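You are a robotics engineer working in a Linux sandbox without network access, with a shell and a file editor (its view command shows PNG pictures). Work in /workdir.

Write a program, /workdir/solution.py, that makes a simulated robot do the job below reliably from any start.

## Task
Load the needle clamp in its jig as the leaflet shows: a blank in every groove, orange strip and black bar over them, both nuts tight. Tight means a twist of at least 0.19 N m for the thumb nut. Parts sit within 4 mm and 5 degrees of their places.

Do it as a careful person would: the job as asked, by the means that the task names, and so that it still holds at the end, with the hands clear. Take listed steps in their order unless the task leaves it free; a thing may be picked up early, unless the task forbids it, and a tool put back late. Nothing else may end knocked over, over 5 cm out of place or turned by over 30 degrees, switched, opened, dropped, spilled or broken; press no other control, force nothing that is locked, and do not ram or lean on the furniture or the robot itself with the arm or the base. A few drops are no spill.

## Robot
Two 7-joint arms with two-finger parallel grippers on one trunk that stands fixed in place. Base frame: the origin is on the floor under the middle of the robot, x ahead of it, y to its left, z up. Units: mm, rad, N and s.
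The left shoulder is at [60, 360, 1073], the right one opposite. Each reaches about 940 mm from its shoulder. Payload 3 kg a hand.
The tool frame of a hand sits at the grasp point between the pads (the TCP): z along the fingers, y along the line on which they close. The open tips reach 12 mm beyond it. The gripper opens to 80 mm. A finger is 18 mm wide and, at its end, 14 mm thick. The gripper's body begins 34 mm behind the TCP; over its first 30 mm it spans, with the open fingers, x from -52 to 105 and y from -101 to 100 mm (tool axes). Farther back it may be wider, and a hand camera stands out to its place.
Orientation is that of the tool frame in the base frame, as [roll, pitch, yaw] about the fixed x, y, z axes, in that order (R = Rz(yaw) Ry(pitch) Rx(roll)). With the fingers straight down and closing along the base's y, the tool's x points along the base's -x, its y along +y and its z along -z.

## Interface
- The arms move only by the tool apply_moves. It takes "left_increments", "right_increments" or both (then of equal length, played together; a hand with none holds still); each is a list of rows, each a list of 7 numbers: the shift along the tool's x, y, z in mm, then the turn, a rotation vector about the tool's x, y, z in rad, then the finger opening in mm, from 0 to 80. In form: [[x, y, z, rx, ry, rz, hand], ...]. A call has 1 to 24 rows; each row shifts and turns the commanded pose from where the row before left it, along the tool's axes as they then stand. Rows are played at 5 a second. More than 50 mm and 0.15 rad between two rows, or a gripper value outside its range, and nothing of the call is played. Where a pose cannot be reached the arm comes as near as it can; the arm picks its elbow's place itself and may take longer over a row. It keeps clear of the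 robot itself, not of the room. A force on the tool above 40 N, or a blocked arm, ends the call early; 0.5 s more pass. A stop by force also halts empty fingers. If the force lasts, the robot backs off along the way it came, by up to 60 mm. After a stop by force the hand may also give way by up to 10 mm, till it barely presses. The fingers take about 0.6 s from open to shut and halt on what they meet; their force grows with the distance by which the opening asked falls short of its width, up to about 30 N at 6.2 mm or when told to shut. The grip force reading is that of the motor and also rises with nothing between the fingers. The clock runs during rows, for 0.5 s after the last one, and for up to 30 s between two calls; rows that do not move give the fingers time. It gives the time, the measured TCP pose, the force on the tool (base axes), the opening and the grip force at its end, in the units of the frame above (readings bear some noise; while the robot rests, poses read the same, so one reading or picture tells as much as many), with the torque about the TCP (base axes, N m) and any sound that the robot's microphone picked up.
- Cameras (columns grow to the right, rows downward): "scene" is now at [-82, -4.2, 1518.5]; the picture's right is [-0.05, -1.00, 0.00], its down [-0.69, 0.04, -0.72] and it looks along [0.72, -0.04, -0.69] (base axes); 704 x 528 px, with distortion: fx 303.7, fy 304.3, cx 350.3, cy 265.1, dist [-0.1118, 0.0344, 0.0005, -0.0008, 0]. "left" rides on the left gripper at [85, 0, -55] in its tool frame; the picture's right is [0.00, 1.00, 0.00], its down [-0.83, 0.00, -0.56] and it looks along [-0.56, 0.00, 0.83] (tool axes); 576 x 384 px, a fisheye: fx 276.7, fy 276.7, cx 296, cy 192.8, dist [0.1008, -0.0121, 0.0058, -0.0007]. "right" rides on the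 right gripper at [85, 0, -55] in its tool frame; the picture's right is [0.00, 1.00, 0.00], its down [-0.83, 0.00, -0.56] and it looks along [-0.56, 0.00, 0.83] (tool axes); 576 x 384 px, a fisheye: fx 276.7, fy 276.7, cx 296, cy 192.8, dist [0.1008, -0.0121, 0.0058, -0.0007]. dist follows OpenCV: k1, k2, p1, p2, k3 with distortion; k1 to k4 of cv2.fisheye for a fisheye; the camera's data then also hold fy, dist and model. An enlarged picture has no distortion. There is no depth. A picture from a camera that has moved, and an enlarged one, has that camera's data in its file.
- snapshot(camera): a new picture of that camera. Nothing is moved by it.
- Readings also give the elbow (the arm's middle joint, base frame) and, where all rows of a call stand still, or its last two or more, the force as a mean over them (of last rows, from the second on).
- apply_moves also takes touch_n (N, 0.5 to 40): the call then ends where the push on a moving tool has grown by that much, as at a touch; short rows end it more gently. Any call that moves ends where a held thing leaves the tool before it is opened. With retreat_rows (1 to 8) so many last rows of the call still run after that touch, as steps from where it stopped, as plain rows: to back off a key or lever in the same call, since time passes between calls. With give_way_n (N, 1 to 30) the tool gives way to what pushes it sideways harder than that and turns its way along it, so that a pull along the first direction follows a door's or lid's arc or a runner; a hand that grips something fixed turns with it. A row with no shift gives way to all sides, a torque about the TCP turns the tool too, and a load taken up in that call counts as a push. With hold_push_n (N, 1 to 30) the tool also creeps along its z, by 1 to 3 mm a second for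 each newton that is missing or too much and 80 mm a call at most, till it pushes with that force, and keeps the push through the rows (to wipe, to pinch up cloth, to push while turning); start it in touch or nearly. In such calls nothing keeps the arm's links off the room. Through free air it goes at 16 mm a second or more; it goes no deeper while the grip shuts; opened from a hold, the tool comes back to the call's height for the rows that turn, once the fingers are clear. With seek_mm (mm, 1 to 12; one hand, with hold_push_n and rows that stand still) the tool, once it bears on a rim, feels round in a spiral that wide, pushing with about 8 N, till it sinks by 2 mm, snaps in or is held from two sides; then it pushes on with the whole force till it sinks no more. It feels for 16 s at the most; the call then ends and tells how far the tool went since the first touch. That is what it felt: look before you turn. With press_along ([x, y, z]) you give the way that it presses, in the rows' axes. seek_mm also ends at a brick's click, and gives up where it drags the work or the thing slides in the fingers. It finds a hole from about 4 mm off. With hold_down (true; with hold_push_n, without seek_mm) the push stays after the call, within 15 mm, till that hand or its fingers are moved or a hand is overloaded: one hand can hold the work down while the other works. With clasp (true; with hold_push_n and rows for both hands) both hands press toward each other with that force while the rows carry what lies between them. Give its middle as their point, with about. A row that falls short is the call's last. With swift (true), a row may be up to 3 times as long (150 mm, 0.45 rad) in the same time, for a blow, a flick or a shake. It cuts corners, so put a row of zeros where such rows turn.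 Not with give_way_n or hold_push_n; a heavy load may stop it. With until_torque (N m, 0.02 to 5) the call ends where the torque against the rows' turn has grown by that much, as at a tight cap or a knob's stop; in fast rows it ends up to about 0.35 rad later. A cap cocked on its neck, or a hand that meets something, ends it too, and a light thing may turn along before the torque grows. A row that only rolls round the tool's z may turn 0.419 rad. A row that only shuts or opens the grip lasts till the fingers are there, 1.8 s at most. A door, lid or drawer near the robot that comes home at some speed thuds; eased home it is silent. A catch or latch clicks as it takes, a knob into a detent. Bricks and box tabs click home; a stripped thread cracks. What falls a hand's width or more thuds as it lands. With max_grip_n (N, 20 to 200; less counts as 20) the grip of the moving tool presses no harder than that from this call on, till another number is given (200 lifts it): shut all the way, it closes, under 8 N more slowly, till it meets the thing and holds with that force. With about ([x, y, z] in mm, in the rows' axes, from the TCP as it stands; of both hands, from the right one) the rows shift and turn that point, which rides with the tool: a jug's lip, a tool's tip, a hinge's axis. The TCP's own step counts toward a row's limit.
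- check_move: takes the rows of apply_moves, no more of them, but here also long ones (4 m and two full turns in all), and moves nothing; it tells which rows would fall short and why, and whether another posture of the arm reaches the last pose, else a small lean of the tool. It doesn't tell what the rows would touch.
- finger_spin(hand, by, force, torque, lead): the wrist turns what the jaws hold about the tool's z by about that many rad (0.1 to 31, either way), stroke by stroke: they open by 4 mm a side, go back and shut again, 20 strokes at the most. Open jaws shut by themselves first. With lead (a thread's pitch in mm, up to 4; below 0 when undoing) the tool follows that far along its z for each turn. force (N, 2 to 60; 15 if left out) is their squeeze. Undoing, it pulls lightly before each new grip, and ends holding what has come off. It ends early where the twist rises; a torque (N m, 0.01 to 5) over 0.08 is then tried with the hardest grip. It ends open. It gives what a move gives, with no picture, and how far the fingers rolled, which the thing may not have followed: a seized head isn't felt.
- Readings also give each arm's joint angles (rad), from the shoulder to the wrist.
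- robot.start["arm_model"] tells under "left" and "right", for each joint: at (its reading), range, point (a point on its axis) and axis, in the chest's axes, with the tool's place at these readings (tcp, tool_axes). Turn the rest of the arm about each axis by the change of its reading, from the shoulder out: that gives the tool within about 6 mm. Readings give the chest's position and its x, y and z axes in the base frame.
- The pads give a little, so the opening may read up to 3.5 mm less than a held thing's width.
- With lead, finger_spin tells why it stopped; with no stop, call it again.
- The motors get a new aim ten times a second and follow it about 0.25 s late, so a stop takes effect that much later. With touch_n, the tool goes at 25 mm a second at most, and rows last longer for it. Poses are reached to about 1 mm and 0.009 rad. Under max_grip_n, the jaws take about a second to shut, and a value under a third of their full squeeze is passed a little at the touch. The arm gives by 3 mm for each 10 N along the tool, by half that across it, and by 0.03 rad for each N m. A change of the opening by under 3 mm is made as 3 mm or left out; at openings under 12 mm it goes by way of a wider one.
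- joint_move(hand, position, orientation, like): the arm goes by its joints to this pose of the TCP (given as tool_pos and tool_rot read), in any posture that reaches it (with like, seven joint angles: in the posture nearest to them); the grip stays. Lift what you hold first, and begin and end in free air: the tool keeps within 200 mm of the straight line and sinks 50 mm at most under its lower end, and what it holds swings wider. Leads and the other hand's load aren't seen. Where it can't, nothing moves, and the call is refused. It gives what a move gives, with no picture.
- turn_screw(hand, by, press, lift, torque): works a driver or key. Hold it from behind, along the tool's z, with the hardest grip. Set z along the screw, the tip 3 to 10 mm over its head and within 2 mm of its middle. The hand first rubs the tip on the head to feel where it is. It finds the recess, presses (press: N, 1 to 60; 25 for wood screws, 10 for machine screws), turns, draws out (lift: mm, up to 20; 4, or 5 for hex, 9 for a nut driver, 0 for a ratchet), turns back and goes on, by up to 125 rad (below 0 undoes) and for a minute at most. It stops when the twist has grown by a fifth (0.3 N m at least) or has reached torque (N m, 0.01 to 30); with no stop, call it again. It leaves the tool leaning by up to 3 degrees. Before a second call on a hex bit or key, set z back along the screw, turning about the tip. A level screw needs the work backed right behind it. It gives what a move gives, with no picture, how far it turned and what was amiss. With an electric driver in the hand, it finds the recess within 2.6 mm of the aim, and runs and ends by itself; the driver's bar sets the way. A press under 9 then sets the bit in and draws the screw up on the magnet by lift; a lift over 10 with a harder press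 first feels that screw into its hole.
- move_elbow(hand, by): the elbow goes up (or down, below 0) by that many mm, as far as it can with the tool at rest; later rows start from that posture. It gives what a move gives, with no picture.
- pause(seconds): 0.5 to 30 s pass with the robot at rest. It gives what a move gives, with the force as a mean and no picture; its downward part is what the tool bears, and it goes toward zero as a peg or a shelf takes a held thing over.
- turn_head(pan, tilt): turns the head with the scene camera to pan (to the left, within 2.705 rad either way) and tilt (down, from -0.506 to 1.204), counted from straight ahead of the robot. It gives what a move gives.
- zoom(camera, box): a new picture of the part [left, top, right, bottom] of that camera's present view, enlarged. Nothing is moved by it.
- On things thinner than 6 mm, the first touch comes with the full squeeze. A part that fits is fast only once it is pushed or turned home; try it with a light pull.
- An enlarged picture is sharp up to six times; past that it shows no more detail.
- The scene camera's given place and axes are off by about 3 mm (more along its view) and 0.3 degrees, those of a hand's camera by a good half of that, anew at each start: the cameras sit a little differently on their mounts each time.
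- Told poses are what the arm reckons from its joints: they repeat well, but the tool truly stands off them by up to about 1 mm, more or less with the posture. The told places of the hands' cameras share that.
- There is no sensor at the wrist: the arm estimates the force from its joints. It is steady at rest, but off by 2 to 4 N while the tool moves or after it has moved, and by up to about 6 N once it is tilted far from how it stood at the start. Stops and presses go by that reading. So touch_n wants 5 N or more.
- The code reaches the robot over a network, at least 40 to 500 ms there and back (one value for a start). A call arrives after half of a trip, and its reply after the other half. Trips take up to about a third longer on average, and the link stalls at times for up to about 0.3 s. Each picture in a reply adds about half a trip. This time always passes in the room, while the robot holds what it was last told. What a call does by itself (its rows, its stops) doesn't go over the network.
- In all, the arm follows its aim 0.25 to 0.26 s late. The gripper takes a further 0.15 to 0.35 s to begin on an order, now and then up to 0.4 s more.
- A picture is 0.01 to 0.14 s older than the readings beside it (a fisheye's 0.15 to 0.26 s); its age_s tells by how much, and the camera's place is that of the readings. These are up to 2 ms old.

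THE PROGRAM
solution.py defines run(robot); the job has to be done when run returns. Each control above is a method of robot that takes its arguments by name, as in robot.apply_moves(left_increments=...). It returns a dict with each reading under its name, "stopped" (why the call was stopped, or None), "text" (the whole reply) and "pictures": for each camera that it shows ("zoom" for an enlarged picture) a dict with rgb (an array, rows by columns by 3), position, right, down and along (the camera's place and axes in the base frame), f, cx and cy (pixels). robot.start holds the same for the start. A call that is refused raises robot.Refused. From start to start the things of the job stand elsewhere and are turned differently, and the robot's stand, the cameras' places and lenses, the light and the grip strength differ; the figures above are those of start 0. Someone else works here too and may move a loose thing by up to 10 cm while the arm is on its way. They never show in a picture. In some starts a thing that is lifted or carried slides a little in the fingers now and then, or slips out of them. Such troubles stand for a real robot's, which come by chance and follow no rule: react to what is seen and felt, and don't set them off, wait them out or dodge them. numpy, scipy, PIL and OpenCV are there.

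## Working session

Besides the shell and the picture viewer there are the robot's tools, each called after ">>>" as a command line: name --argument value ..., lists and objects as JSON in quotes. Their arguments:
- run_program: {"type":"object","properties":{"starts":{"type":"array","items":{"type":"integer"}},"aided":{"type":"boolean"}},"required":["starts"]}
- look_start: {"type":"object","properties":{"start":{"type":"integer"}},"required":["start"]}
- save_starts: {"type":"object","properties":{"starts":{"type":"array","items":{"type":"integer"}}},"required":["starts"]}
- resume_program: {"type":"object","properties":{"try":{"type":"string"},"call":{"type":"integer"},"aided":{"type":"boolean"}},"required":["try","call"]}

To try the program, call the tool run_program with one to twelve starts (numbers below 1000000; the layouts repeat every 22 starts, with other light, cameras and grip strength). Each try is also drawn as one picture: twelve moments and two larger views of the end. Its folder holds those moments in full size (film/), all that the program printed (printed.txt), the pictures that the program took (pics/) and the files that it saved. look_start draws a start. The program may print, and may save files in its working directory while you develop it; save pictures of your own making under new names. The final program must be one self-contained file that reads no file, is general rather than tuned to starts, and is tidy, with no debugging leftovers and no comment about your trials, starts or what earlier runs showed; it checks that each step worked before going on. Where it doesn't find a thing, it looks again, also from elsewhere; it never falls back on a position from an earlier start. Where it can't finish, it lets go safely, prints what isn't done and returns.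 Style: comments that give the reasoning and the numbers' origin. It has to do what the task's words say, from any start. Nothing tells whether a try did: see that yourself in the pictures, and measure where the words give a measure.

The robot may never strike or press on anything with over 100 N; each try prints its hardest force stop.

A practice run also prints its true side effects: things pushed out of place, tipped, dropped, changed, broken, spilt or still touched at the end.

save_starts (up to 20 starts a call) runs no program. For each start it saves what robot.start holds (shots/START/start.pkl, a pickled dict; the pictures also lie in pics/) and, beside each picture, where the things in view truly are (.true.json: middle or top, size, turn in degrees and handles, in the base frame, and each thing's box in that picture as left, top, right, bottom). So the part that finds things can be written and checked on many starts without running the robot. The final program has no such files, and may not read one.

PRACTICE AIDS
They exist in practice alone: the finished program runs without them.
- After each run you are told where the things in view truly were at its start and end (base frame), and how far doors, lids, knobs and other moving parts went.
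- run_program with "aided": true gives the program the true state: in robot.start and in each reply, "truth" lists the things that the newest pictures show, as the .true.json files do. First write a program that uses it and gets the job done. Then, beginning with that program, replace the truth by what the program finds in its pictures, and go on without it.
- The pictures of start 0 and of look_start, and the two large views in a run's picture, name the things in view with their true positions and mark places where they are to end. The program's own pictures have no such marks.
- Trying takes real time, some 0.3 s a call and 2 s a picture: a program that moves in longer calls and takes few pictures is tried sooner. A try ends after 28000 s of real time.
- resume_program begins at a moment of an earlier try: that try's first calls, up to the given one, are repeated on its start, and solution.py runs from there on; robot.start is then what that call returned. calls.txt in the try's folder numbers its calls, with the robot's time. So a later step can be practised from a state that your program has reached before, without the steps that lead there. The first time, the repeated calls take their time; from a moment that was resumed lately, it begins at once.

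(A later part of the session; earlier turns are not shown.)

View /workdir/runs/014_start0/film.png

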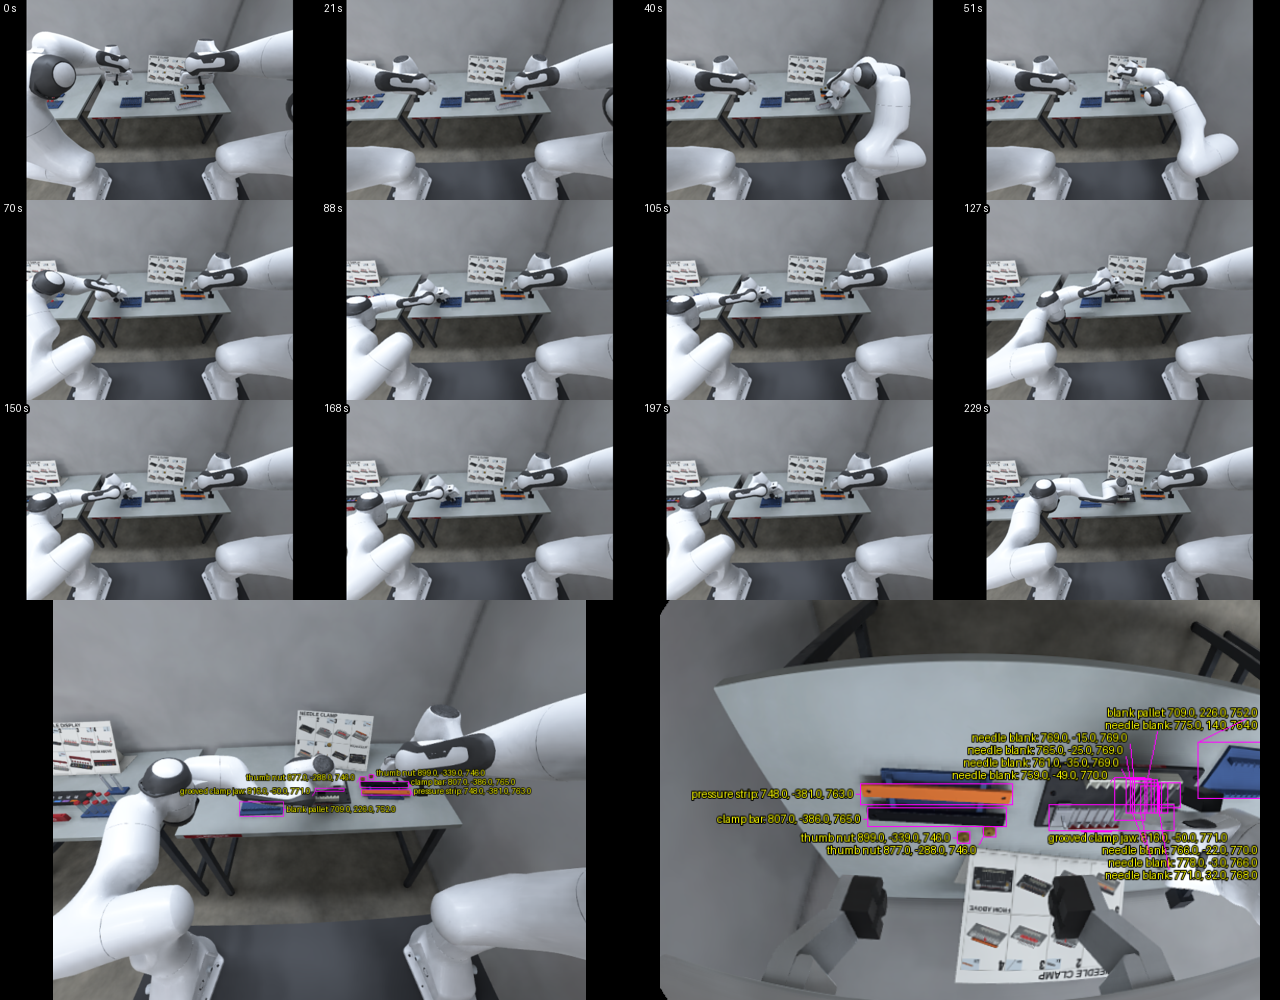

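```bash
cd /workdir && ls -la . src dev runs && cat src/10_geometry.py src/20_vision.py
```

```text
.:
total 100
drwxr-xr-x  8 agent agent  4096 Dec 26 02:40 .
drwxr-xr-x 22 root  root   4096 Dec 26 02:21 ..
drwxr-xr-x  2 agent agent  4096 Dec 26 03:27 dev
-rw-r--r--  1 agent agent   899 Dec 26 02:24 ov.py
drwxr-xr-x  2 agent agent  4096 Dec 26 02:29 pics
drwxr-xr-x 15 agent agent  4096 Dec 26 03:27 runs
drwxr-xr-x 14 agent agent  4096 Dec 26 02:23 shots
-rw-r--r--  1 agent agent 63147 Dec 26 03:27 solution.py
drwxr-xr-x  2 agent agent  4096 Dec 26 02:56 src
drwxr-xr-x  3 agent agent  4096 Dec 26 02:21 start0

dev:
total 56
drwxr-xr-x 2 agent agent 4096 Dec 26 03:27 .
drwxr-xr-x 8 agent agent 4096 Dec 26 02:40 ..
-rw-r--r-- 1 agent agent  565 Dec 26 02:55 build.py
-rw-r--r-- 1 agent agent 2545 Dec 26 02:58 dv.py
-rw-r--r-- 1 agent agent 2038 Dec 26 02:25 lib0.py
-rwxr-xr-x 1 agent agent  248 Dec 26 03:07 log.sh
-rw-r--r-- 1 agent agent  229 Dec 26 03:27 m_bl.py
-rw-r--r-- 1 agent agent  179 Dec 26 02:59 m_flats.py
-rw-r--r-- 1 agent agent  495 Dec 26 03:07 m_nut.py
-rw-r--r-- 1 agent agent  567 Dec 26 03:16 m_nut2.py
-rw-r--r-- 1 agent agent  214 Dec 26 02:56 m_survey.py
-rw-r--r-- 1 agent agent  811 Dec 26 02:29 meas.py
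-rw-r--r-- 1 agent agent  458 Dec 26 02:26 mont.py
-rw-r--r-- 1 agent agent 3481 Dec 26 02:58 tail.py

runs:
total 60
drwxr-xr-x 15 agent agent 4096 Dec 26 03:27 .
drwxr-xr-x  8 agent agent 4096 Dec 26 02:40 ..
drwxr-xr-x  4 agent agent 4096 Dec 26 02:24 002_start0
drwxr-xr-x  4 agent agent 4096 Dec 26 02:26 003_start6
drwxr-xr-x  4 agent agent 4096 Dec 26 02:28 004_start6
drwxr-xr-x  4 agent agent 4096 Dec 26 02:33 005_start6
drwxr-xr-x  4 agent agent 4096 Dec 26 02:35 006_start6
drwxr-xr-x  4 agent agent 4096 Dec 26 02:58 007_start0
drwxr-xr-x  4 agent agent 4096 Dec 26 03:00 008_start0
drwxr-xr-x  4 agent agent 4096 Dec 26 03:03 009_start0
drwxr-xr-x  4 agent agent 4096 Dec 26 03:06 010_start0
drwxr-xr-x  4 agent agent 4096 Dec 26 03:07 011_start0
drwxr-xr-x  4 agent agent 4096 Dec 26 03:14 012_start0
drwxr-xr-x  4 agent agent 4096 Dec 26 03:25 013_start0
drwxr-xr-x  4 agent agent 4096 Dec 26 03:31 014_start0

src:
total 72
drwxr-xr-x 2 agent agent  4096 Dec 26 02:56 .
drwxr-xr-x 8 agent agent  4096 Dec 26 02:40 ..
-rw-r--r-- 1 agent agent  2690 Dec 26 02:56 10_geometry.py
-rw-r--r-- 1 agent agent  9494 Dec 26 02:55 20_vision.py
-rw-r--r-- 1 agent agent  7225 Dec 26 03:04 30_parts.py
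-rw-r--r-- 1 agent agent  4029 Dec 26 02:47 40_spot.py
-rw-r--r-- 1 agent agent  6784 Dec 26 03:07 50_arm.py
-rw-r--r-- 1 agent agent 11511 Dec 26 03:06 60_bench.py
-rw-r--r-- 1 agent agent 13071 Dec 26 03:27 70_job.py
import copy
import functools
import itertools

import cv2
import numpy as np
from scipy.spatial import ConvexHull
from scipy.spatial.transform import Rotation

# ---------------------------------------------------------------------------
# Geometry. A pose is a 4 x 4 matrix; lengths are mm, angles rad.
# ---------------------------------------------------------------------------

X, Y, Z = np.eye(3)
DEG = np.pi / 180
inv = np.linalg.inv
norm = np.linalg.norm


def unit(v):
    return v / np.maximum(norm(v, axis=-1, keepdims=True), 1e-9)


def pose(place=(0, 0, 0), turn=(0, 0, 0)):
    """The pose with this place and this rotation vector."""
    T = np.eye(4)
    T[:3, :3] = Rotation.from_rotvec(np.asarray(turn, float)).as_matrix()
    T[:3, 3] = place
    return T


def shift(x=0.0, y=0.0, z=0.0):
    return pose((x, y, z))


def turn(axis, angle):
    return pose(turn=np.asarray(axis) * angle)


def apply(T, points):
    return np.asarray(points, float) @ T[:3, :3].T + T[:3, 3]


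def rotvec(T):
    return Rotation.from_matrix(T[:3, :3]).as_rotvec()


def placed(T, place):
    """T's orientation at another place."""
    T = T.copy()
    T[:3, 3] = place
    return T


def heading(T):
    return np.arctan2(T[1, 0], T[0, 0])


def tilt(T):
    return np.arccos(np.clip(T[2, 2], -1, 1))


def flat(place, yaw=0.0):
    """The pose of a thing that lies level."""
    return pose(place, Z * yaw)


def wrap(angle, period=2 * np.pi):
    return (angle + period / 2) % period - period / 2


def span(limit, step):
    """Steps from -limit to limit, zero among them."""
    n = int(round(limit / step))
    return np.arange(-n, n + 1) * step


def box(xs, ys, zs):
    return np.array(list(itertools.product(xs, ys, zs)), float)


def drum(x, y, radius, zs):
    """The corners of an upright, twelve-sided cylinder."""
    return np.array([(x + radius * np.cos(a), y + radius * np.sin(a), z)
                     for a in np.arange(12) * np.pi / 6 for z in zs])


def planes(corners):
    """The faces of a convex solid, as rows (outward normal, offset)."""
    return np.unique(np.round(ConvexHull(corners).equations, 6), axis=0)


def hidden(eye, points, solids, margin):
    """Which points lie behind one of the solids, each grown by the margin."""
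    rays = points - eye
    out = np.zeros(len(points), bool)
    for faces in solids:
        gap = faces[:, :3] @ eye + faces[:, 3] - margin
        rate = rays @ faces[:, :3].T
        at = -gap / np.where(np.abs(rate) < 1e-9, 1e-9, rate)
        enter = np.where(rate <= -1e-9, at, 0).max(1)
        leave = np.where(rate > -1e-9, at, 1).min(1)
        out |= np.maximum(enter, 0) < np.minimum(leave, 1)
    return out


# ---------------------------------------------------------------------------
# Pictures, and fitting a part's edges to them.
# ---------------------------------------------------------------------------

class View:
    """A picture with its camera. `fix` is the correction of the camera's told pose."""

    def __init__(self, picture, fix=np.eye(4)):
        self.rgb = np.asarray(picture["rgb"], np.float32)
        self.smooth = cv2.GaussianBlur(self.rgb, (0, 0), 0.8)
        axes = np.stack([picture[k] for k in ("right", "down", "along")], 1)
        self.T = pose(picture["position"], Rotation.from_matrix(axes).as_rotvec()) @ fix
        self.focal = np.array([picture["f"], picture.get("fy", picture["f"])])
        self.centre = np.array([picture["cx"], picture["cy"]])
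        self.lens, self.dist = picture.get("model"), picture.get("dist")
        self.size = np.array(self.rgb.shape[1::-1])
        self.screens = []  # (pose, solids) of whatever may stand in the way
        self.hand = None  # the pose of the hand that took it

    @property
    def eye(self):
        return self.T[:3, 3]

    def project(self, points):
        c = (np.asarray(points, float) - self.eye) @ self.T[:3, :3]
        k = self.dist
        if self.lens == "fisheye":
            a = np.arctan2(norm(c[..., :2], axis=-1), c[..., 2])[..., None]
            a = np.minimum(a, 1.6)
            xy = unit(c[..., :2]) * a * np.polyval([k[3], k[2], k[1], k[0], 1], a * a)
        else:
            xy = c[..., :2] / np.maximum(c[..., 2:], 1e-3)
            if self.lens:
                r2 = np.minimum((xy ** 2).sum(-1, keepdims=True), 4)
                p = np.array([k[3], k[2]])
                xy = xy * (np.polyval([k[4], k[1], k[0], 1], r2) + 2 * (xy @ p)[..., None]) + p * r2
        return self.centre + self.focal * xy

    def inside(self, pixels, border=3):
        return ((pixels > border) & (pixels < self.size - 1 - border)).all(-1)

    def shows(self, points):
        """Which points are in the picture and not behind a screen."""
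        ok = self.inside(self.project(points))
        for T, solids in self.screens:
            back = inv(T)
            ok[ok] = ~hidden(apply(back, self.eye), apply(back, points[ok]), solids, 0.7)
        return ok

    def sample(self, pixels):
        """The colours at a two-dimensional array of pixels."""
        return cv2.remap(self.smooth, pixels.astype(np.float32), None, cv2.INTER_LINEAR,
                         borderMode=cv2.BORDER_REPLICATE)


def dotted(lines, step):
    """Points every `step` along polylines, with their directions."""
    points, along = [np.zeros((0, 3))], [np.zeros((0, 3))]
    for line in lines:
        line = np.asarray(line, float)
        for a, b in zip(line, line[1:]):
            n = max(1, int(round(norm(b - a) / step)))
            points.append(a + np.outer((np.arange(n) + 0.5) / n, b - a))
            along.append(np.tile(unit(b - a), (n, 1)))
    return np.vstack(points), np.vstack(along)


def ring(x, y, z, radius, n=24):
    # A fitted point is the middle of a chord, so the corners lie a little outside.
    a, radius = np.linspace(0, 2 * np.pi, n + 1), radius / np.cos(np.pi / n)
    return np.stack([x + radius * np.cos(a), y + radius * np.sin(a), np.full(n + 1, z)], 1)


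def frame(xs, ys, z):
    return [(xs[i], ys[j], z) for i, j in ((0, 0), (1, 0), (1, 1), (0, 1), (0, 0))]


class Shape:
    """A part: the edges that show in pictures, and convex solids that hide them.

    `rods` (end, end, radius) are cylinders, whose outline depends on the eye.
    """

    def __init__(self, lines, solids, rods=(), step=2.0):
        self.points, self.along = dotted(lines, step)
        self.rods, self.step = rods, step
        self.corners = list(solids)
        self.solids = [planes(s) for s in solids]

    def joined(self, other, T):
        """This shape with the other one fixed to it at T."""
        both = Shape([], self.corners + [apply(T, c) for c in other.corners],
                     list(self.rods) + [(*apply(T, [a, b]), r) for a, b, r in other.rods], self.step)
        both.points = np.vstack([self.points, apply(T, other.points)])
        both.along = np.vstack([self.along, other.along @ T[:3, :3].T])
        return both

    def edges(self, eye):
        outline = []
        for a, b, radius in self.rods:
            a, b = np.array(a, float), np.array(b, float)
            axis = unit(b - a)
            to_eye = eye - a - axis * ((eye - a) @ axis)
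            near = min(radius / max(norm(to_eye), 1e-6), 1.0)
            for side in (-1, 1):
                off = near * unit(to_eye) + side * np.sqrt(1 - near ** 2) * np.cross(axis, unit(to_eye))
                outline.append([a + radius * off, b + radius * off])
        points, along = dotted(outline, self.step)
        points, along = np.vstack([self.points, points]), np.vstack([self.along, along])
        # The solids are shrunk, so that an edge is not hidden by its own faces.
        seen = ~hidden(eye, points, self.solids, -0.15)
        return points[seen], along[seen]


def profiles(view, shape, T, reach):
    """The contrast across each visible edge point, out to `reach` mm either side.

    Gives the contrast by pixel of offset, the pixels a mm at each point, and
    how each point's offset changes with a small move in the part's own axes.
    """
    points, along = shape.edges(apply(inv(T), view.eye))
    seen = view.shows(apply(T, points))
    points, along = points[seen], along[seen]
    if not len(points):
        return None
    here = apply(T, points)
    pixels = view.project(here)
    tangent = unit(view.project(apply(T, points + 0.1 * along)) - pixels)
    normal = tangent[:, ::-1] * (1, -1)
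    rate = np.stack([10 * ((view.project(here + 0.1 * axis) - pixels) * normal).sum(1)
                     for axis in T[:3, :3].T], 1)
    scale = norm(rate, axis=1)
    offsets = span(np.clip(reach * scale.max(), 3, 150) + 2, 1)
    grid = pixels[:, None] + offsets[:, None] * normal[:, None]
    colour = sum(view.sample(grid + k * tangent[:, None]) for k in (-3, -1.5, 0, 1.5, 3)) / 5
    # Contrast counts against the local brightness: the black bar on the dark jig matters too.
    contrast = norm(np.gradient(colour, axis=1), axis=2) / np.sqrt(colour.mean(2) + 15)
    return contrast * view.inside(grid, 1), scale, np.hstack([rate, np.cross(points, rate)])


FAINT = 0.3  # contrast that grain alone stays under


def search(views, shape, T, moves, blur):
    """The pose, out of T and these small moves (rows of six), that puts most edges on contrast."""
    reach = norm(moves[:, :3], axis=1).max() + norm(moves[:, 3:], axis=1).max() * 125
    score = np.zeros(len(moves))
    for view in views:
        found = profiles(view, shape, T, reach)
        if found is None:
            continue
        contrast, scale, jacobian = (a[::1 + len(a) // 500] for a in found)
        width = max(blur * np.median(scale), 1.0)
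        merit = cv2.dilate(contrast / (contrast + 3 * FAINT), np.ones((1, 2 * int(width) + 1)))
        merit = cv2.GaussianBlur(merit, (2 * int(2 * width) + 1, 1), width)
        last = merit.shape[1] - 1
        for row, slope in zip(merit, jacobian):
            score += row[np.clip(np.rint(moves @ slope + last / 2), 0, last).astype(int)]
    best = moves[np.argmax(score)]
    return T @ pose(best[:3], best[3:])


def grid_moves(**axes):
    """All combinations of steps along x, y, z and about them (rx, ry, rz); each is (limit, step)."""
    spans = [span(*axes[name]) if name in axes else [0.0] for name in ("x", "y", "z", "rx", "ry", "rz")]
    return np.array(list(itertools.product(*spans)))


def fit(views, shape, T, spread, reach=1.5):
    """Fit the shape's edges to the views, starting from T.

    `spread` is how far each of the six coordinates is expected to be off (0 holds it).
    Gives the pose and the share of the visible edge points that found their edge.
    """
    spread = np.maximum(spread, 1e-6)
    moved, share = np.zeros(6), 0.0
    for width in (reach, reach, 0.6 * reach, 0.6, 0.4, 0.3, 0.3):
        rows, gaps, weights = [], [], []
        for view in views:
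            found = profiles(view, shape, T, 2 * width)
            if found is None:
                continue
            contrast, scale, jacobian = found
            left, mid, right = contrast[:, :-2], contrast[:, 1:-1], contrast[:, 2:]
            offset = np.arange(mid.shape[1]) - mid.shape[1] // 2 \
                + 0.5 * (right - left) / np.maximum(2 * mid - left - right, 1e-6)
            slack = np.maximum(width * scale, 1.2)[:, None]
            merit = np.where((mid > left) & (mid >= right) & (mid > FAINT),
                             mid / (mid + 3 * FAINT) / (1 + (offset / slack) ** 2) ** 2, 0)
            pick = np.arange(len(mid)), merit.argmax(1)
            rows.append(jacobian)
            gaps.append(np.where(merit[pick] > 0, offset[pick] / slack[:, 0], 9))
            weights.append(np.stack([merit[pick], slack[:, 0]], 1))
        if not rows:
            return T, 0.0
        rows, gaps, (merit, slack) = np.vstack(rows), np.concatenate(gaps), np.vstack(weights).T
        rows = rows / slack[:, None]
        step = np.linalg.solve((rows.T * merit) @ rows + np.diag(spread ** -2.0),
                               (rows.T * merit) @ gaps - moved / spread ** 2)
        T, moved = T @ pose(step[:3], step[3:]), moved + step
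        share = (np.abs(gaps) < 1).sum() / max(len(gaps), 30)
    return T, share
```

```bash
cd /workdir && cat src/30_parts.py src/40_spot.py src/50_arm.py
```

```text
# ---------------------------------------------------------------------------
# The parts, as measured in close-up pictures. Each has its origin in the middle
# of its underside, x across the clamp (away from the comb), y along it, z up.
# ---------------------------------------------------------------------------

SIDES = (-1, 1)
PITCH = 18.0
GROOVES = PITCH * (np.arange(10) - 4.5)
STUDS = np.array([[-9.0, -110.0], [-9.0, 110.0]])
STUD_TOP = 42.0
PLATE = 10.0  # thickness of the jig's plate
BLANK_RADIUS = 1.6
BLANK_SEAT = np.array([-40.7, 0.0, 12.0 + BLANK_RADIUS])  # midway between the two end stops
STRIP_SEAT = 15.2  # height of the blanks' tops in the jaw
STRIP_THICK, BAR_THICK = 6.0, 10.0
NUT_RADIUS, NUT_HEIGHT = 12.9, 13.0
CARRIER = 20.0  # the pallet and the rest hold their parts this high over the table


def teeth(xs, flank, crest):
    """Edges and solids of a row of V notches, whose floors lie 12 mm high."""
    lines, solids = [], []
    for y, s in itertools.product(GROOVES, SIDES):
        foot, top = y + s * flank, y + s * crest
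        lines += [[(x, top, 20) for x in xs], [(x, foot, 12) for x in xs]]
        lines += [[(x, foot, 12), (x, top, 20)] for x in xs]
    for y in np.append(GROOVES - PITCH / 2, 90):
        wide, narrow = (np.clip([y - PITCH / 2 + d, y + PITCH / 2 - d], -90, 90) for d in (flank, crest))
        solids.append(np.vstack([box(xs, wide, [12]), box(xs, narrow, [20])]))
    return lines, solids


def jig_shape():
    """The origin is the middle of the pocket's floor."""
    lines, solids = teeth((-101.9, -88.7), 1.35, 7.2)
    lines += [frame((-108.8, -104.75), (-90, 90), 20), frame((-119.3, 44.3), (-149.7, 149.7), 0),
              [(-108.8, -90, 0), (-108.8, 90, 0)]]
    solids += [box((-108.8, -104.75), (-90, 90), (0, 20)), box((-104.8, -88.7), (-90, 90), (0, 12)),
               box((-119.5, 44.5), (-150, 150), (-PLATE, 0))]
    for s in SIDES:
        for xs, ys in (((-36.2, -28.6), (97.6, 122)), ((28.6, 36.2), (97.6, 122)), ((-26.3, 26.3), (127.5, 137.2))):
            lines.append(frame(xs, s * np.array(ys), 8))
            solids.append(box(xs, s * np.array(ys), (0, 8)))
    return Shape(lines, solids)


def jaw_shape():
    lines, solids = teeth((8.6, 21.4), 1.15, 7.4)
    lines += [frame((-26, 26), (-125, 125), 0), frame((23.4, 26), (-90, 90), 20)]
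    solids += [box((-26, 26), (-125, 125), (0, 12)), box((23.4, 26), (-90, 90), (12, 20))]
    for y, s in itertools.product(GROOVES, SIDES):
        lines += [[(-26, y + s * half, z), (6, y + s * half, z)] for half, z in ((1.15, 12), (3.4, 15))]
    for y in np.append(GROOVES - PITCH / 2, 90):
        solids.append(box((-26, 6), np.clip([y - 5.6, y + 5.6], -90, 90), (12, 15)))
    rods = []
    for s, (x, y) in zip(SIDES, STUDS):
        lines += [[(-26, s * 90, 12), (-26, s * 125, 12), (26, s * 125, 12), (26, s * 90, 12)],
                  frame((-24, 6), (s * 94.2, s * 125), 15), [(23.4, s * 90, 12), (23.4, s * 90, 20)],
                  [(26, s * 90, 12), (26, s * 90, 20)]]
        solids += [box((-24, 6), (s * 94.2, s * 125), (12, 15)), drum(x, y, 2.9, (15, STUD_TOP - 1))]
        rods.append(((x, y, 16), (x, y, STUD_TOP - 1), 2.9))
        lines.append(ring(x, y, STUD_TOP, 2.05, 8))
    return Shape(lines, solids, rods)


def plank_shape(thick):
    """The strip or the bar: a flat with a 7.5 mm hole for each stud."""
    # Their edges are bevelled, so the outlines lie a little inside the full size.
    lines = [frame((-13.85, 13.85), (-121.85, 121.85), z) for z in (0.15, thick - 0.15)]
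    lines += [ring(0, y, thick, 3.75) for y in STUDS[:, 1]]
    lines += [[(x, y, 0), (x, y, thick)] for x in (-13.85, 13.85) for y in (-121.85, 121.85)]
    return Shape(lines, [box((-13.85, 13.85), (-121.85, 121.85), (0.15, thick - 0.15))], step=1.5)


def nut_shape():
    """A knurled wheel on a short boss."""
    lines = [ring(0, 0, NUT_HEIGHT - 0.5, NUT_RADIUS - 0.2, 48), ring(0, 0, 3.2, NUT_RADIUS - 0.1, 48),
             ring(0, 0, NUT_HEIGHT, 3.3)]
    rods = [((0, 0, 3.5), (0, 0, NUT_HEIGHT - 1), NUT_RADIUS)]
    return Shape(lines, [drum(0, 0, NUT_RADIUS - 0.2, (3.2, NUT_HEIGHT - 0.5))], rods, step=1.0)


def blank_shape():
    """The origin is its centre; it lies along x."""
    r = BLANK_RADIUS
    a = np.linspace(0, 2 * np.pi, 13)
    ends = [np.stack([np.full(13, 59.8 * s), r * np.cos(a), r * np.sin(a)], 1) for s in SIDES]
    return Shape(ends, [np.vstack(ends)], [((-59, 0, 0), (59, 0, 0), r)], step=1.5)


def pallet_shape():
    lines, solids = [frame((-65.8, 65.8), (-99.8, 99.8), 6)], [box((-66, 66), (-100, 100), (0, 6))]
    for s in SIDES:
        xs = (38 * s, 46 * s)
        solids.append(box(xs, (-90, 90), (6, CARRIER)))
        for y in np.append(GROOVES - PITCH / 2, 90):
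            ys = np.clip([y - 5.2, y + 5.2], -90, 90)
            lines.append(frame(xs, ys, 24))
            solids.append(box(xs, ys, (CARRIER, 24)))
    return Shape(lines, solids)


def rest_shape():
    rails = [((-55, 55), (70 * s, 80 * s)) for s in SIDES]
    return Shape([frame((-60, 60), (-90, 90), 6)] + [frame(*rail, CARRIER) for rail in rails],
                 [box((-60, 60), (-90, 90), (0, 6))] + [box(*rail, (6, CARRIER)) for rail in rails])


JIG, JAW, NUT, BLANK = jig_shape(), jaw_shape(), nut_shape(), blank_shape()
STRIP, BAR = plank_shape(STRIP_THICK), plank_shape(BAR_THICK)
PALLET, REST = pallet_shape(), rest_shape()


# ---------------------------------------------------------------------------
# The hand, in its tool frame, as measured in pictures of it.
# ---------------------------------------------------------------------------

TIP = 12.0
CAMERA = np.array([85.0, 0.0, -55.0])


def pad_shape(opening):
    """The outlines of the two black pads, as the hand's own camera sees them."""
    outlines = ([(6.4, 0.3, 11.55), (6.4, 9, 11.55)],
                [(-8.4, 8, -5.35), (-8.4, 0, -5.35), (-8.7, 0, 1.1)],
                [(-8.85, 0, 5.75), (-8.6, 0, 8.8), (-6.75, 0, 11.05), (-2.2, 0, 12.15)],
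                [(2.25, 0, 12.15), (6.4, 0, 11.55)],
                [(8.7, 9.4, -5.35), (8.7, 9.3, 7)],
                [(8.1, 8.2, -5.4), (-8.5, 8.2, -5.4)])
    return Shape([(np.array(line) + Y * opening / 2) * (1, s, 1) for s in SIDES for line in outlines], [], step=0.8)


def hand_corners(opening):
    """The hand as convex solids: the fingers first, then the rest."""
    solids = []
    for s in SIDES:
        def across(*ys):
            return s * (opening / 2 + np.array(ys))
        solids.append(box((-9, 9), across(0, 14.5), (-5.5, TIP)))
        solids.append(np.vstack([box((-9, 9), across(8, 15), [-5.5]), box((-10.5, 10.5), across(18, 26), [-24])]))
        solids.append(box((-10.5, 10.5), across(10, 26), (-34, -24)))
    body = np.vstack([box((-17, 17), (-93, 93), [-34]), box((-21, 21), (-101, 101), [-42]),
                      box((-32, 32), (-104, 104), [-110])])
    camera = np.array([(x, y, z) for x, z in ((89, -47), (108, -68), (92, -84), (70, -60)) for y in (-14, 14)])
    stalk = np.array([(x, y, z) for x, z in ((80, -66), (80, -80), (25, -88), (25, -102)) for y in (-7, 7)])
    return solids + [body, box((-52, -26), (-17, 17), (-83, -42)), drum(0, 0, 46, (-100, -230)), camera, stalk]


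# ---------------------------------------------------------------------------
# Spotting parts by colour, in a picture laid flat onto the table.
# ---------------------------------------------------------------------------

AREA = np.array([[440.0, -660.0], [1000.0, 660.0]])  # the corners of what the arms reach


def table_grid(z, step):
    xs, ys = (np.arange(low, high, step) for low, high in AREA.T)
    return np.stack(np.meshgrid(xs, ys, [z], indexing="ij"), -1)[:, :, 0]


def colour_mask(view, colour, table):
    """Which pixels have this colour, judged against the grey of the table top."""
    pixels = view.project(table_grid(table, 10))
    seen = view.sample(pixels)[view.inside(pixels)]
    if len(seen) < 20:
        return np.zeros(view.rgb.shape[:2], np.float32)
    grey = seen[np.ptp(seen, axis=1) <= 0.35 * seen.max(1)]
    grey = grey if len(grey) >= 20 else seen
    white = np.median(grey[grey.sum(1) >= np.median(grey.sum(1))], axis=0)
    r, g, b = np.moveaxis(view.smooth / np.maximum(white, 1), 2, 0)
    warm = (r - b > 0.4 * r) & (r > 0.12)
    yellow = (g - b) / np.maximum(r - b, 1e-3)  # 0 for red, 1 for yellow
    blue = (b - r > 0.35 * b) & (b > g) & (b > 0.15)
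    brightest = np.maximum(np.maximum(r, g), b)
    return {"red": warm & (yellow < 0.17),
            "orange": warm & (yellow > 0.2) & (yellow < 0.54),
            "brass": warm & (yellow > 0.54) & (yellow < 1.0),
            "blue": blue,
            "dark": (brightest < 0.6) & ~blue & ~warm,
            "black": (brightest < 0.27) & ~blue & ~warm}[colour].astype(np.float32)


# For each shape: its colour, the height at which that shows, the patch that has
# it (x from, x to, half the length), and a patch inside it that hasn't.
LOOKS = {
    JIG: ("dark", 0, (-119.5, 44.5, 150), (-109, -85, 90)),
    JAW: ("red", 18, (22, 27, 90), None),
    STRIP: ("orange", 4, (-15, 15, 122), None),
    BAR: ("black", 6, (-15, 15, 122), None),
    NUT: ("brass", 8, (-11, 11, 11), None),
    PALLET: ("blue", 6, (-66, 66, 100), None),
    REST: ("blue", 6, (-60, 60, 90), None),
}


def spot(views, shape, z, table, count=4):
    """Rough poses at height z where the shape's colour patch shows, as (score, pose), best first."""
    colour, height, patch, gap = LOOKS[shape]
    step = 2.0
    grid = table_grid(z + height, step / 2)
    mask = np.zeros(grid.shape[:2], np.float32)
    for view in views:
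        pixels = view.project(grid)
        laid = cv2.remap(colour_mask(view, colour, table), pixels.astype(np.float32), None, cv2.INTER_LINEAR)
        mask = np.maximum(mask, laid * view.inside(pixels))
    mask = cv2.resize(mask, None, fx=0.5, fy=0.5, interpolation=cv2.INTER_AREA)

    reach = span(np.hypot(max(-patch[0], patch[1]), patch[2]) + 12, step)
    u, v = np.meshgrid(reach, reach, indexing="ij")
    half_turn = patch[0] == -patch[1]
    yaws = [0.0] if shape is NUT else np.arange(-90, 90 if half_turn else 270, 2 if shape is JAW else 4) * DEG
    best, best_yaw = np.full(mask.shape, -1, np.float32), np.zeros(mask.shape)
    for yaw in yaws:
        x, y = u * np.cos(yaw) + v * np.sin(yaw), v * np.cos(yaw) - u * np.sin(yaw)

        def within(low, high, half, grow=0):
            return (x >= low - grow) & (x <= high + grow) & (np.abs(y) <= half + grow)

        core, rim = within(*patch), within(*patch, 12) & ~within(*patch, 5)
        kernel = core / core.sum() - rim / rim.sum()
        if gap:
            kernel -= 0.2 * within(*gap) / within(*gap).sum()
        score = cv2.filter2D(mask, -1, kernel.astype(np.float32), borderType=cv2.BORDER_CONSTANT)
        best_yaw[score > best] = yaw
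        best = np.maximum(best, score)

    found = []
    for _ in range(count):
        i, j = np.unravel_index(np.argmax(best), best.shape)
        if best[i, j] < 0.2:
            break
        found.append((float(best[i, j]), flat((*(AREA[0] + step * np.array([i, j]) + 0.5), z), best_yaw[i, j])))
        cv2.circle(best, (int(j), int(i)), int(max(patch[2], 20) / step), -1, -1)
    return found


# ---------------------------------------------------------------------------
# The arms.
# ---------------------------------------------------------------------------

DOWN = turn(Y, np.pi)
MOUNT = placed(turn(Y, -34.2 * DEG) @ turn(Z, np.pi / 2), CAMERA)  # the camera, as the robot tells it
TOUCH = 7.0  # N: clear of the 2 to 4 N by which the force reading drifts


class Stuck(Exception):
    """The job can't go on; the text says why."""


def pointing(place, yaw, lean=(0.0, 0.0)):
    """A hand's pose: fingers down, turned by yaw, the tips then leaning toward `lean` by its length.

    At yaw 0 the camera is on the robot's side and the fingers close along y.
    """
    return pose(place, (lean[1], -lean[0], 0)) @ turn(Z, yaw) @ DOWN


def raised(T, by):
    return shift(z=by) @ T


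class Arm:
    def __init__(self, robot, side):
        self.robot, self.side, self.reply = robot, side, robot.start
        self.sign = 1 if side == "left" else -1
        self.shoulder = np.add(robot.start["chest position"], robot.start["arm_model"][side]["point"][0])
        self.opening = 80.0
        self.lens = robot.start["pictures"][side]
        # Readings and pictures disagree on the hand's place by a steady mm or so; the pictures count.
        self.offset = (View(self.lens).T @ inv(MOUNT))[:3, 3] - self.reply[side + "_tool_pos"]
        self.aim = self.pose  # the commanded pose, as far as it is known
        self.fix = np.eye(4)

    @property
    def pose(self):
        angles = Rotation.from_euler("xyz", self.reply[self.side + "_tool_rot"])
        return pose(self.reply[self.side + "_tool_pos"] + self.offset, angles.as_rotvec())

    @property
    def width(self):
        return self.reply[self.side + "_grip_width"]

    def posture(self, T):
        """The pose's yaw, as the last joint has to get there, its lean, and how far it is within reach (mm).

        From the arm's model: the wrist lies 207 mm behind the TCP and 88 mm aside, toward the
        shoulder, and can be 719 mm from that. The last joint goes 164 degrees either way from
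        a middle that lies 45 degrees off the arm's plane.
        """
        lean = unit(T[:2, 2]) * np.arccos(np.clip(-T[2, 2], -1, 1))
        upright = inv(pose(turn=(lean[1], -lean[0], 0)))
        x, y, z = apply(upright, T[:3, 3] - 207 * T[:3, 2] - self.shoulder)
        middle = np.arctan2(y, x) - self.sign * 45 * DEG
        roll = wrap(heading(upright @ T @ DOWN) - middle)
        spare = min(719 - np.hypot(np.hypot(x, y) - 88, z), 50 * (160 * DEG - abs(roll)))
        return middle + roll, lean, spare

    def reaches(self, T):
        # 4 mm are kept in hand for the corrections made by eye.
        return self.posture(T)[2] > 4

    def path(self, start, goal, step):
        """Poses a row apart; the hand turns the way round that its last joint allows."""
        (yaw0, lean0, _), (yaw1, lean1, _) = self.posture(start), self.posture(goal)
        way = goal[:3, 3] - start[:3, 3]
        n = int(max(norm(way) / step, (abs(yaw1 - yaw0) + norm(lean1 - lean0)) / 0.14)) + 1
        return [pointing(start[:3, 3] + t * way, yaw0 + t * (yaw1 - yaw0), lean0 + t * (lean1 - lean0))
                for t in np.arange(1, n + 1) / n]

    def play(self, poses, **options):
        """Play one row for each pose. False if the hand was stopped or fell short."""
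        steps = [inv(a) @ b for a, b in zip([self.aim] + poses, poses)]
        rows = [[*map(float, (*d[:3, 3], *rotvec(d), self.opening))] for d in steps]
        self.reply = self.robot.apply_moves(**{self.side + "_increments": rows}, **options)
        # Friction leaves the hand half a mm off its aim, now this way, now that; so the
        # reading corrects the aim only by degrees, unless the rows were cut short.
        off = inv(poses[-1]) @ self.pose
        arrived = not self.reply["stopped"] and norm(off[:3, 3]) < 5 and norm(rotvec(off)) < 0.05
        self.aim = poses[-1] @ pose(off[:3, 3] / 4, rotvec(off) / 4) if arrived else self.pose
        return arrived

    def move(self, *goals, step=45.0, **options):
        """Go through these poses. False if the hand was stopped or fell short."""
        poses = [self.aim]
        for goal in goals:
            # A still row at each corner, which the arm would cut otherwise.
            poses += self.path(poses[-1], goal, step) + [goal]
        return all(self.play(poses[i:i + 24], **options) for i in range(1, len(poses), 24))

    def feel(self, goal, force=TOUCH):
        """Go there slowly, and stop at a touch."""
        return self.move(goal, step=3.0, touch_n=force)

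    def rise(self, by, step=45.0):
        return self.move(raised(self.aim, by), step=step)

    def correct(self, goal):
        """Shift the aim by what the hand is off this pose."""
        return self.move(goal @ inv(self.pose) @ self.aim)

    def grip(self, opening):
        self.opening = opening
        self.play([self.aim])

    def view(self, picture):
        view = View(picture, self.fix)
        view.hand = view.T @ inv(MOUNT @ self.fix)
        view.screens.append((view.hand, [planes(c) for c in hand_corners(self.width)[:8]]))
        return view

    def look(self, points=None):
        """A picture from the hand's camera, enlarged around the points if some are given."""
        if points is not None:
            whole = View(self.lens)
            whole.T = self.pose @ MOUNT @ self.fix
            pixels = whole.project(points)
            # Enlarging shows more up to six times, which is a box of 96 px.
            half = np.clip(np.ptp(pixels, axis=0).max() / 2 + 8, 48, whole.size.min() / 2)
            middle = np.clip((pixels.min(0) + pixels.max(0)) / 2, half, whole.size - half)
            if half < 150:
                corners = [int(c) for c in (*(middle - half), *(middle + half))]
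                return self.view(self.robot.zoom(camera=self.side, box=corners)["pictures"]["zoom"])
        return self.view(self.robot.snapshot(camera=self.side)["pictures"][self.side])

    def calibrate(self):
        """Find how the camera really sits on the hand, from where the pads show in its picture."""
        picture = self.lens
        for opening in (60, 40, 80):
            view, pads = View(picture), pad_shape(self.width)
            told = view.T @ inv(MOUNT)
            seen = search([view], pads, told, grid_moves(x=(6, 0.5), y=(5, 0.5), z=(6, 0.5)), 0.3)
            seen, share = fit([view], pads, seen, [3, 3, 3, 0.003, 0.003, 0.003], 0.8)
            if share > 0.8:
                self.fix = inv(MOUNT) @ inv(seen) @ view.T
                return
            self.grip(opening)
            picture = self.robot.snapshot(camera=self.side)["pictures"][self.side]
        raise Stuck(f"the {self.side} camera doesn't show the fingers")
```

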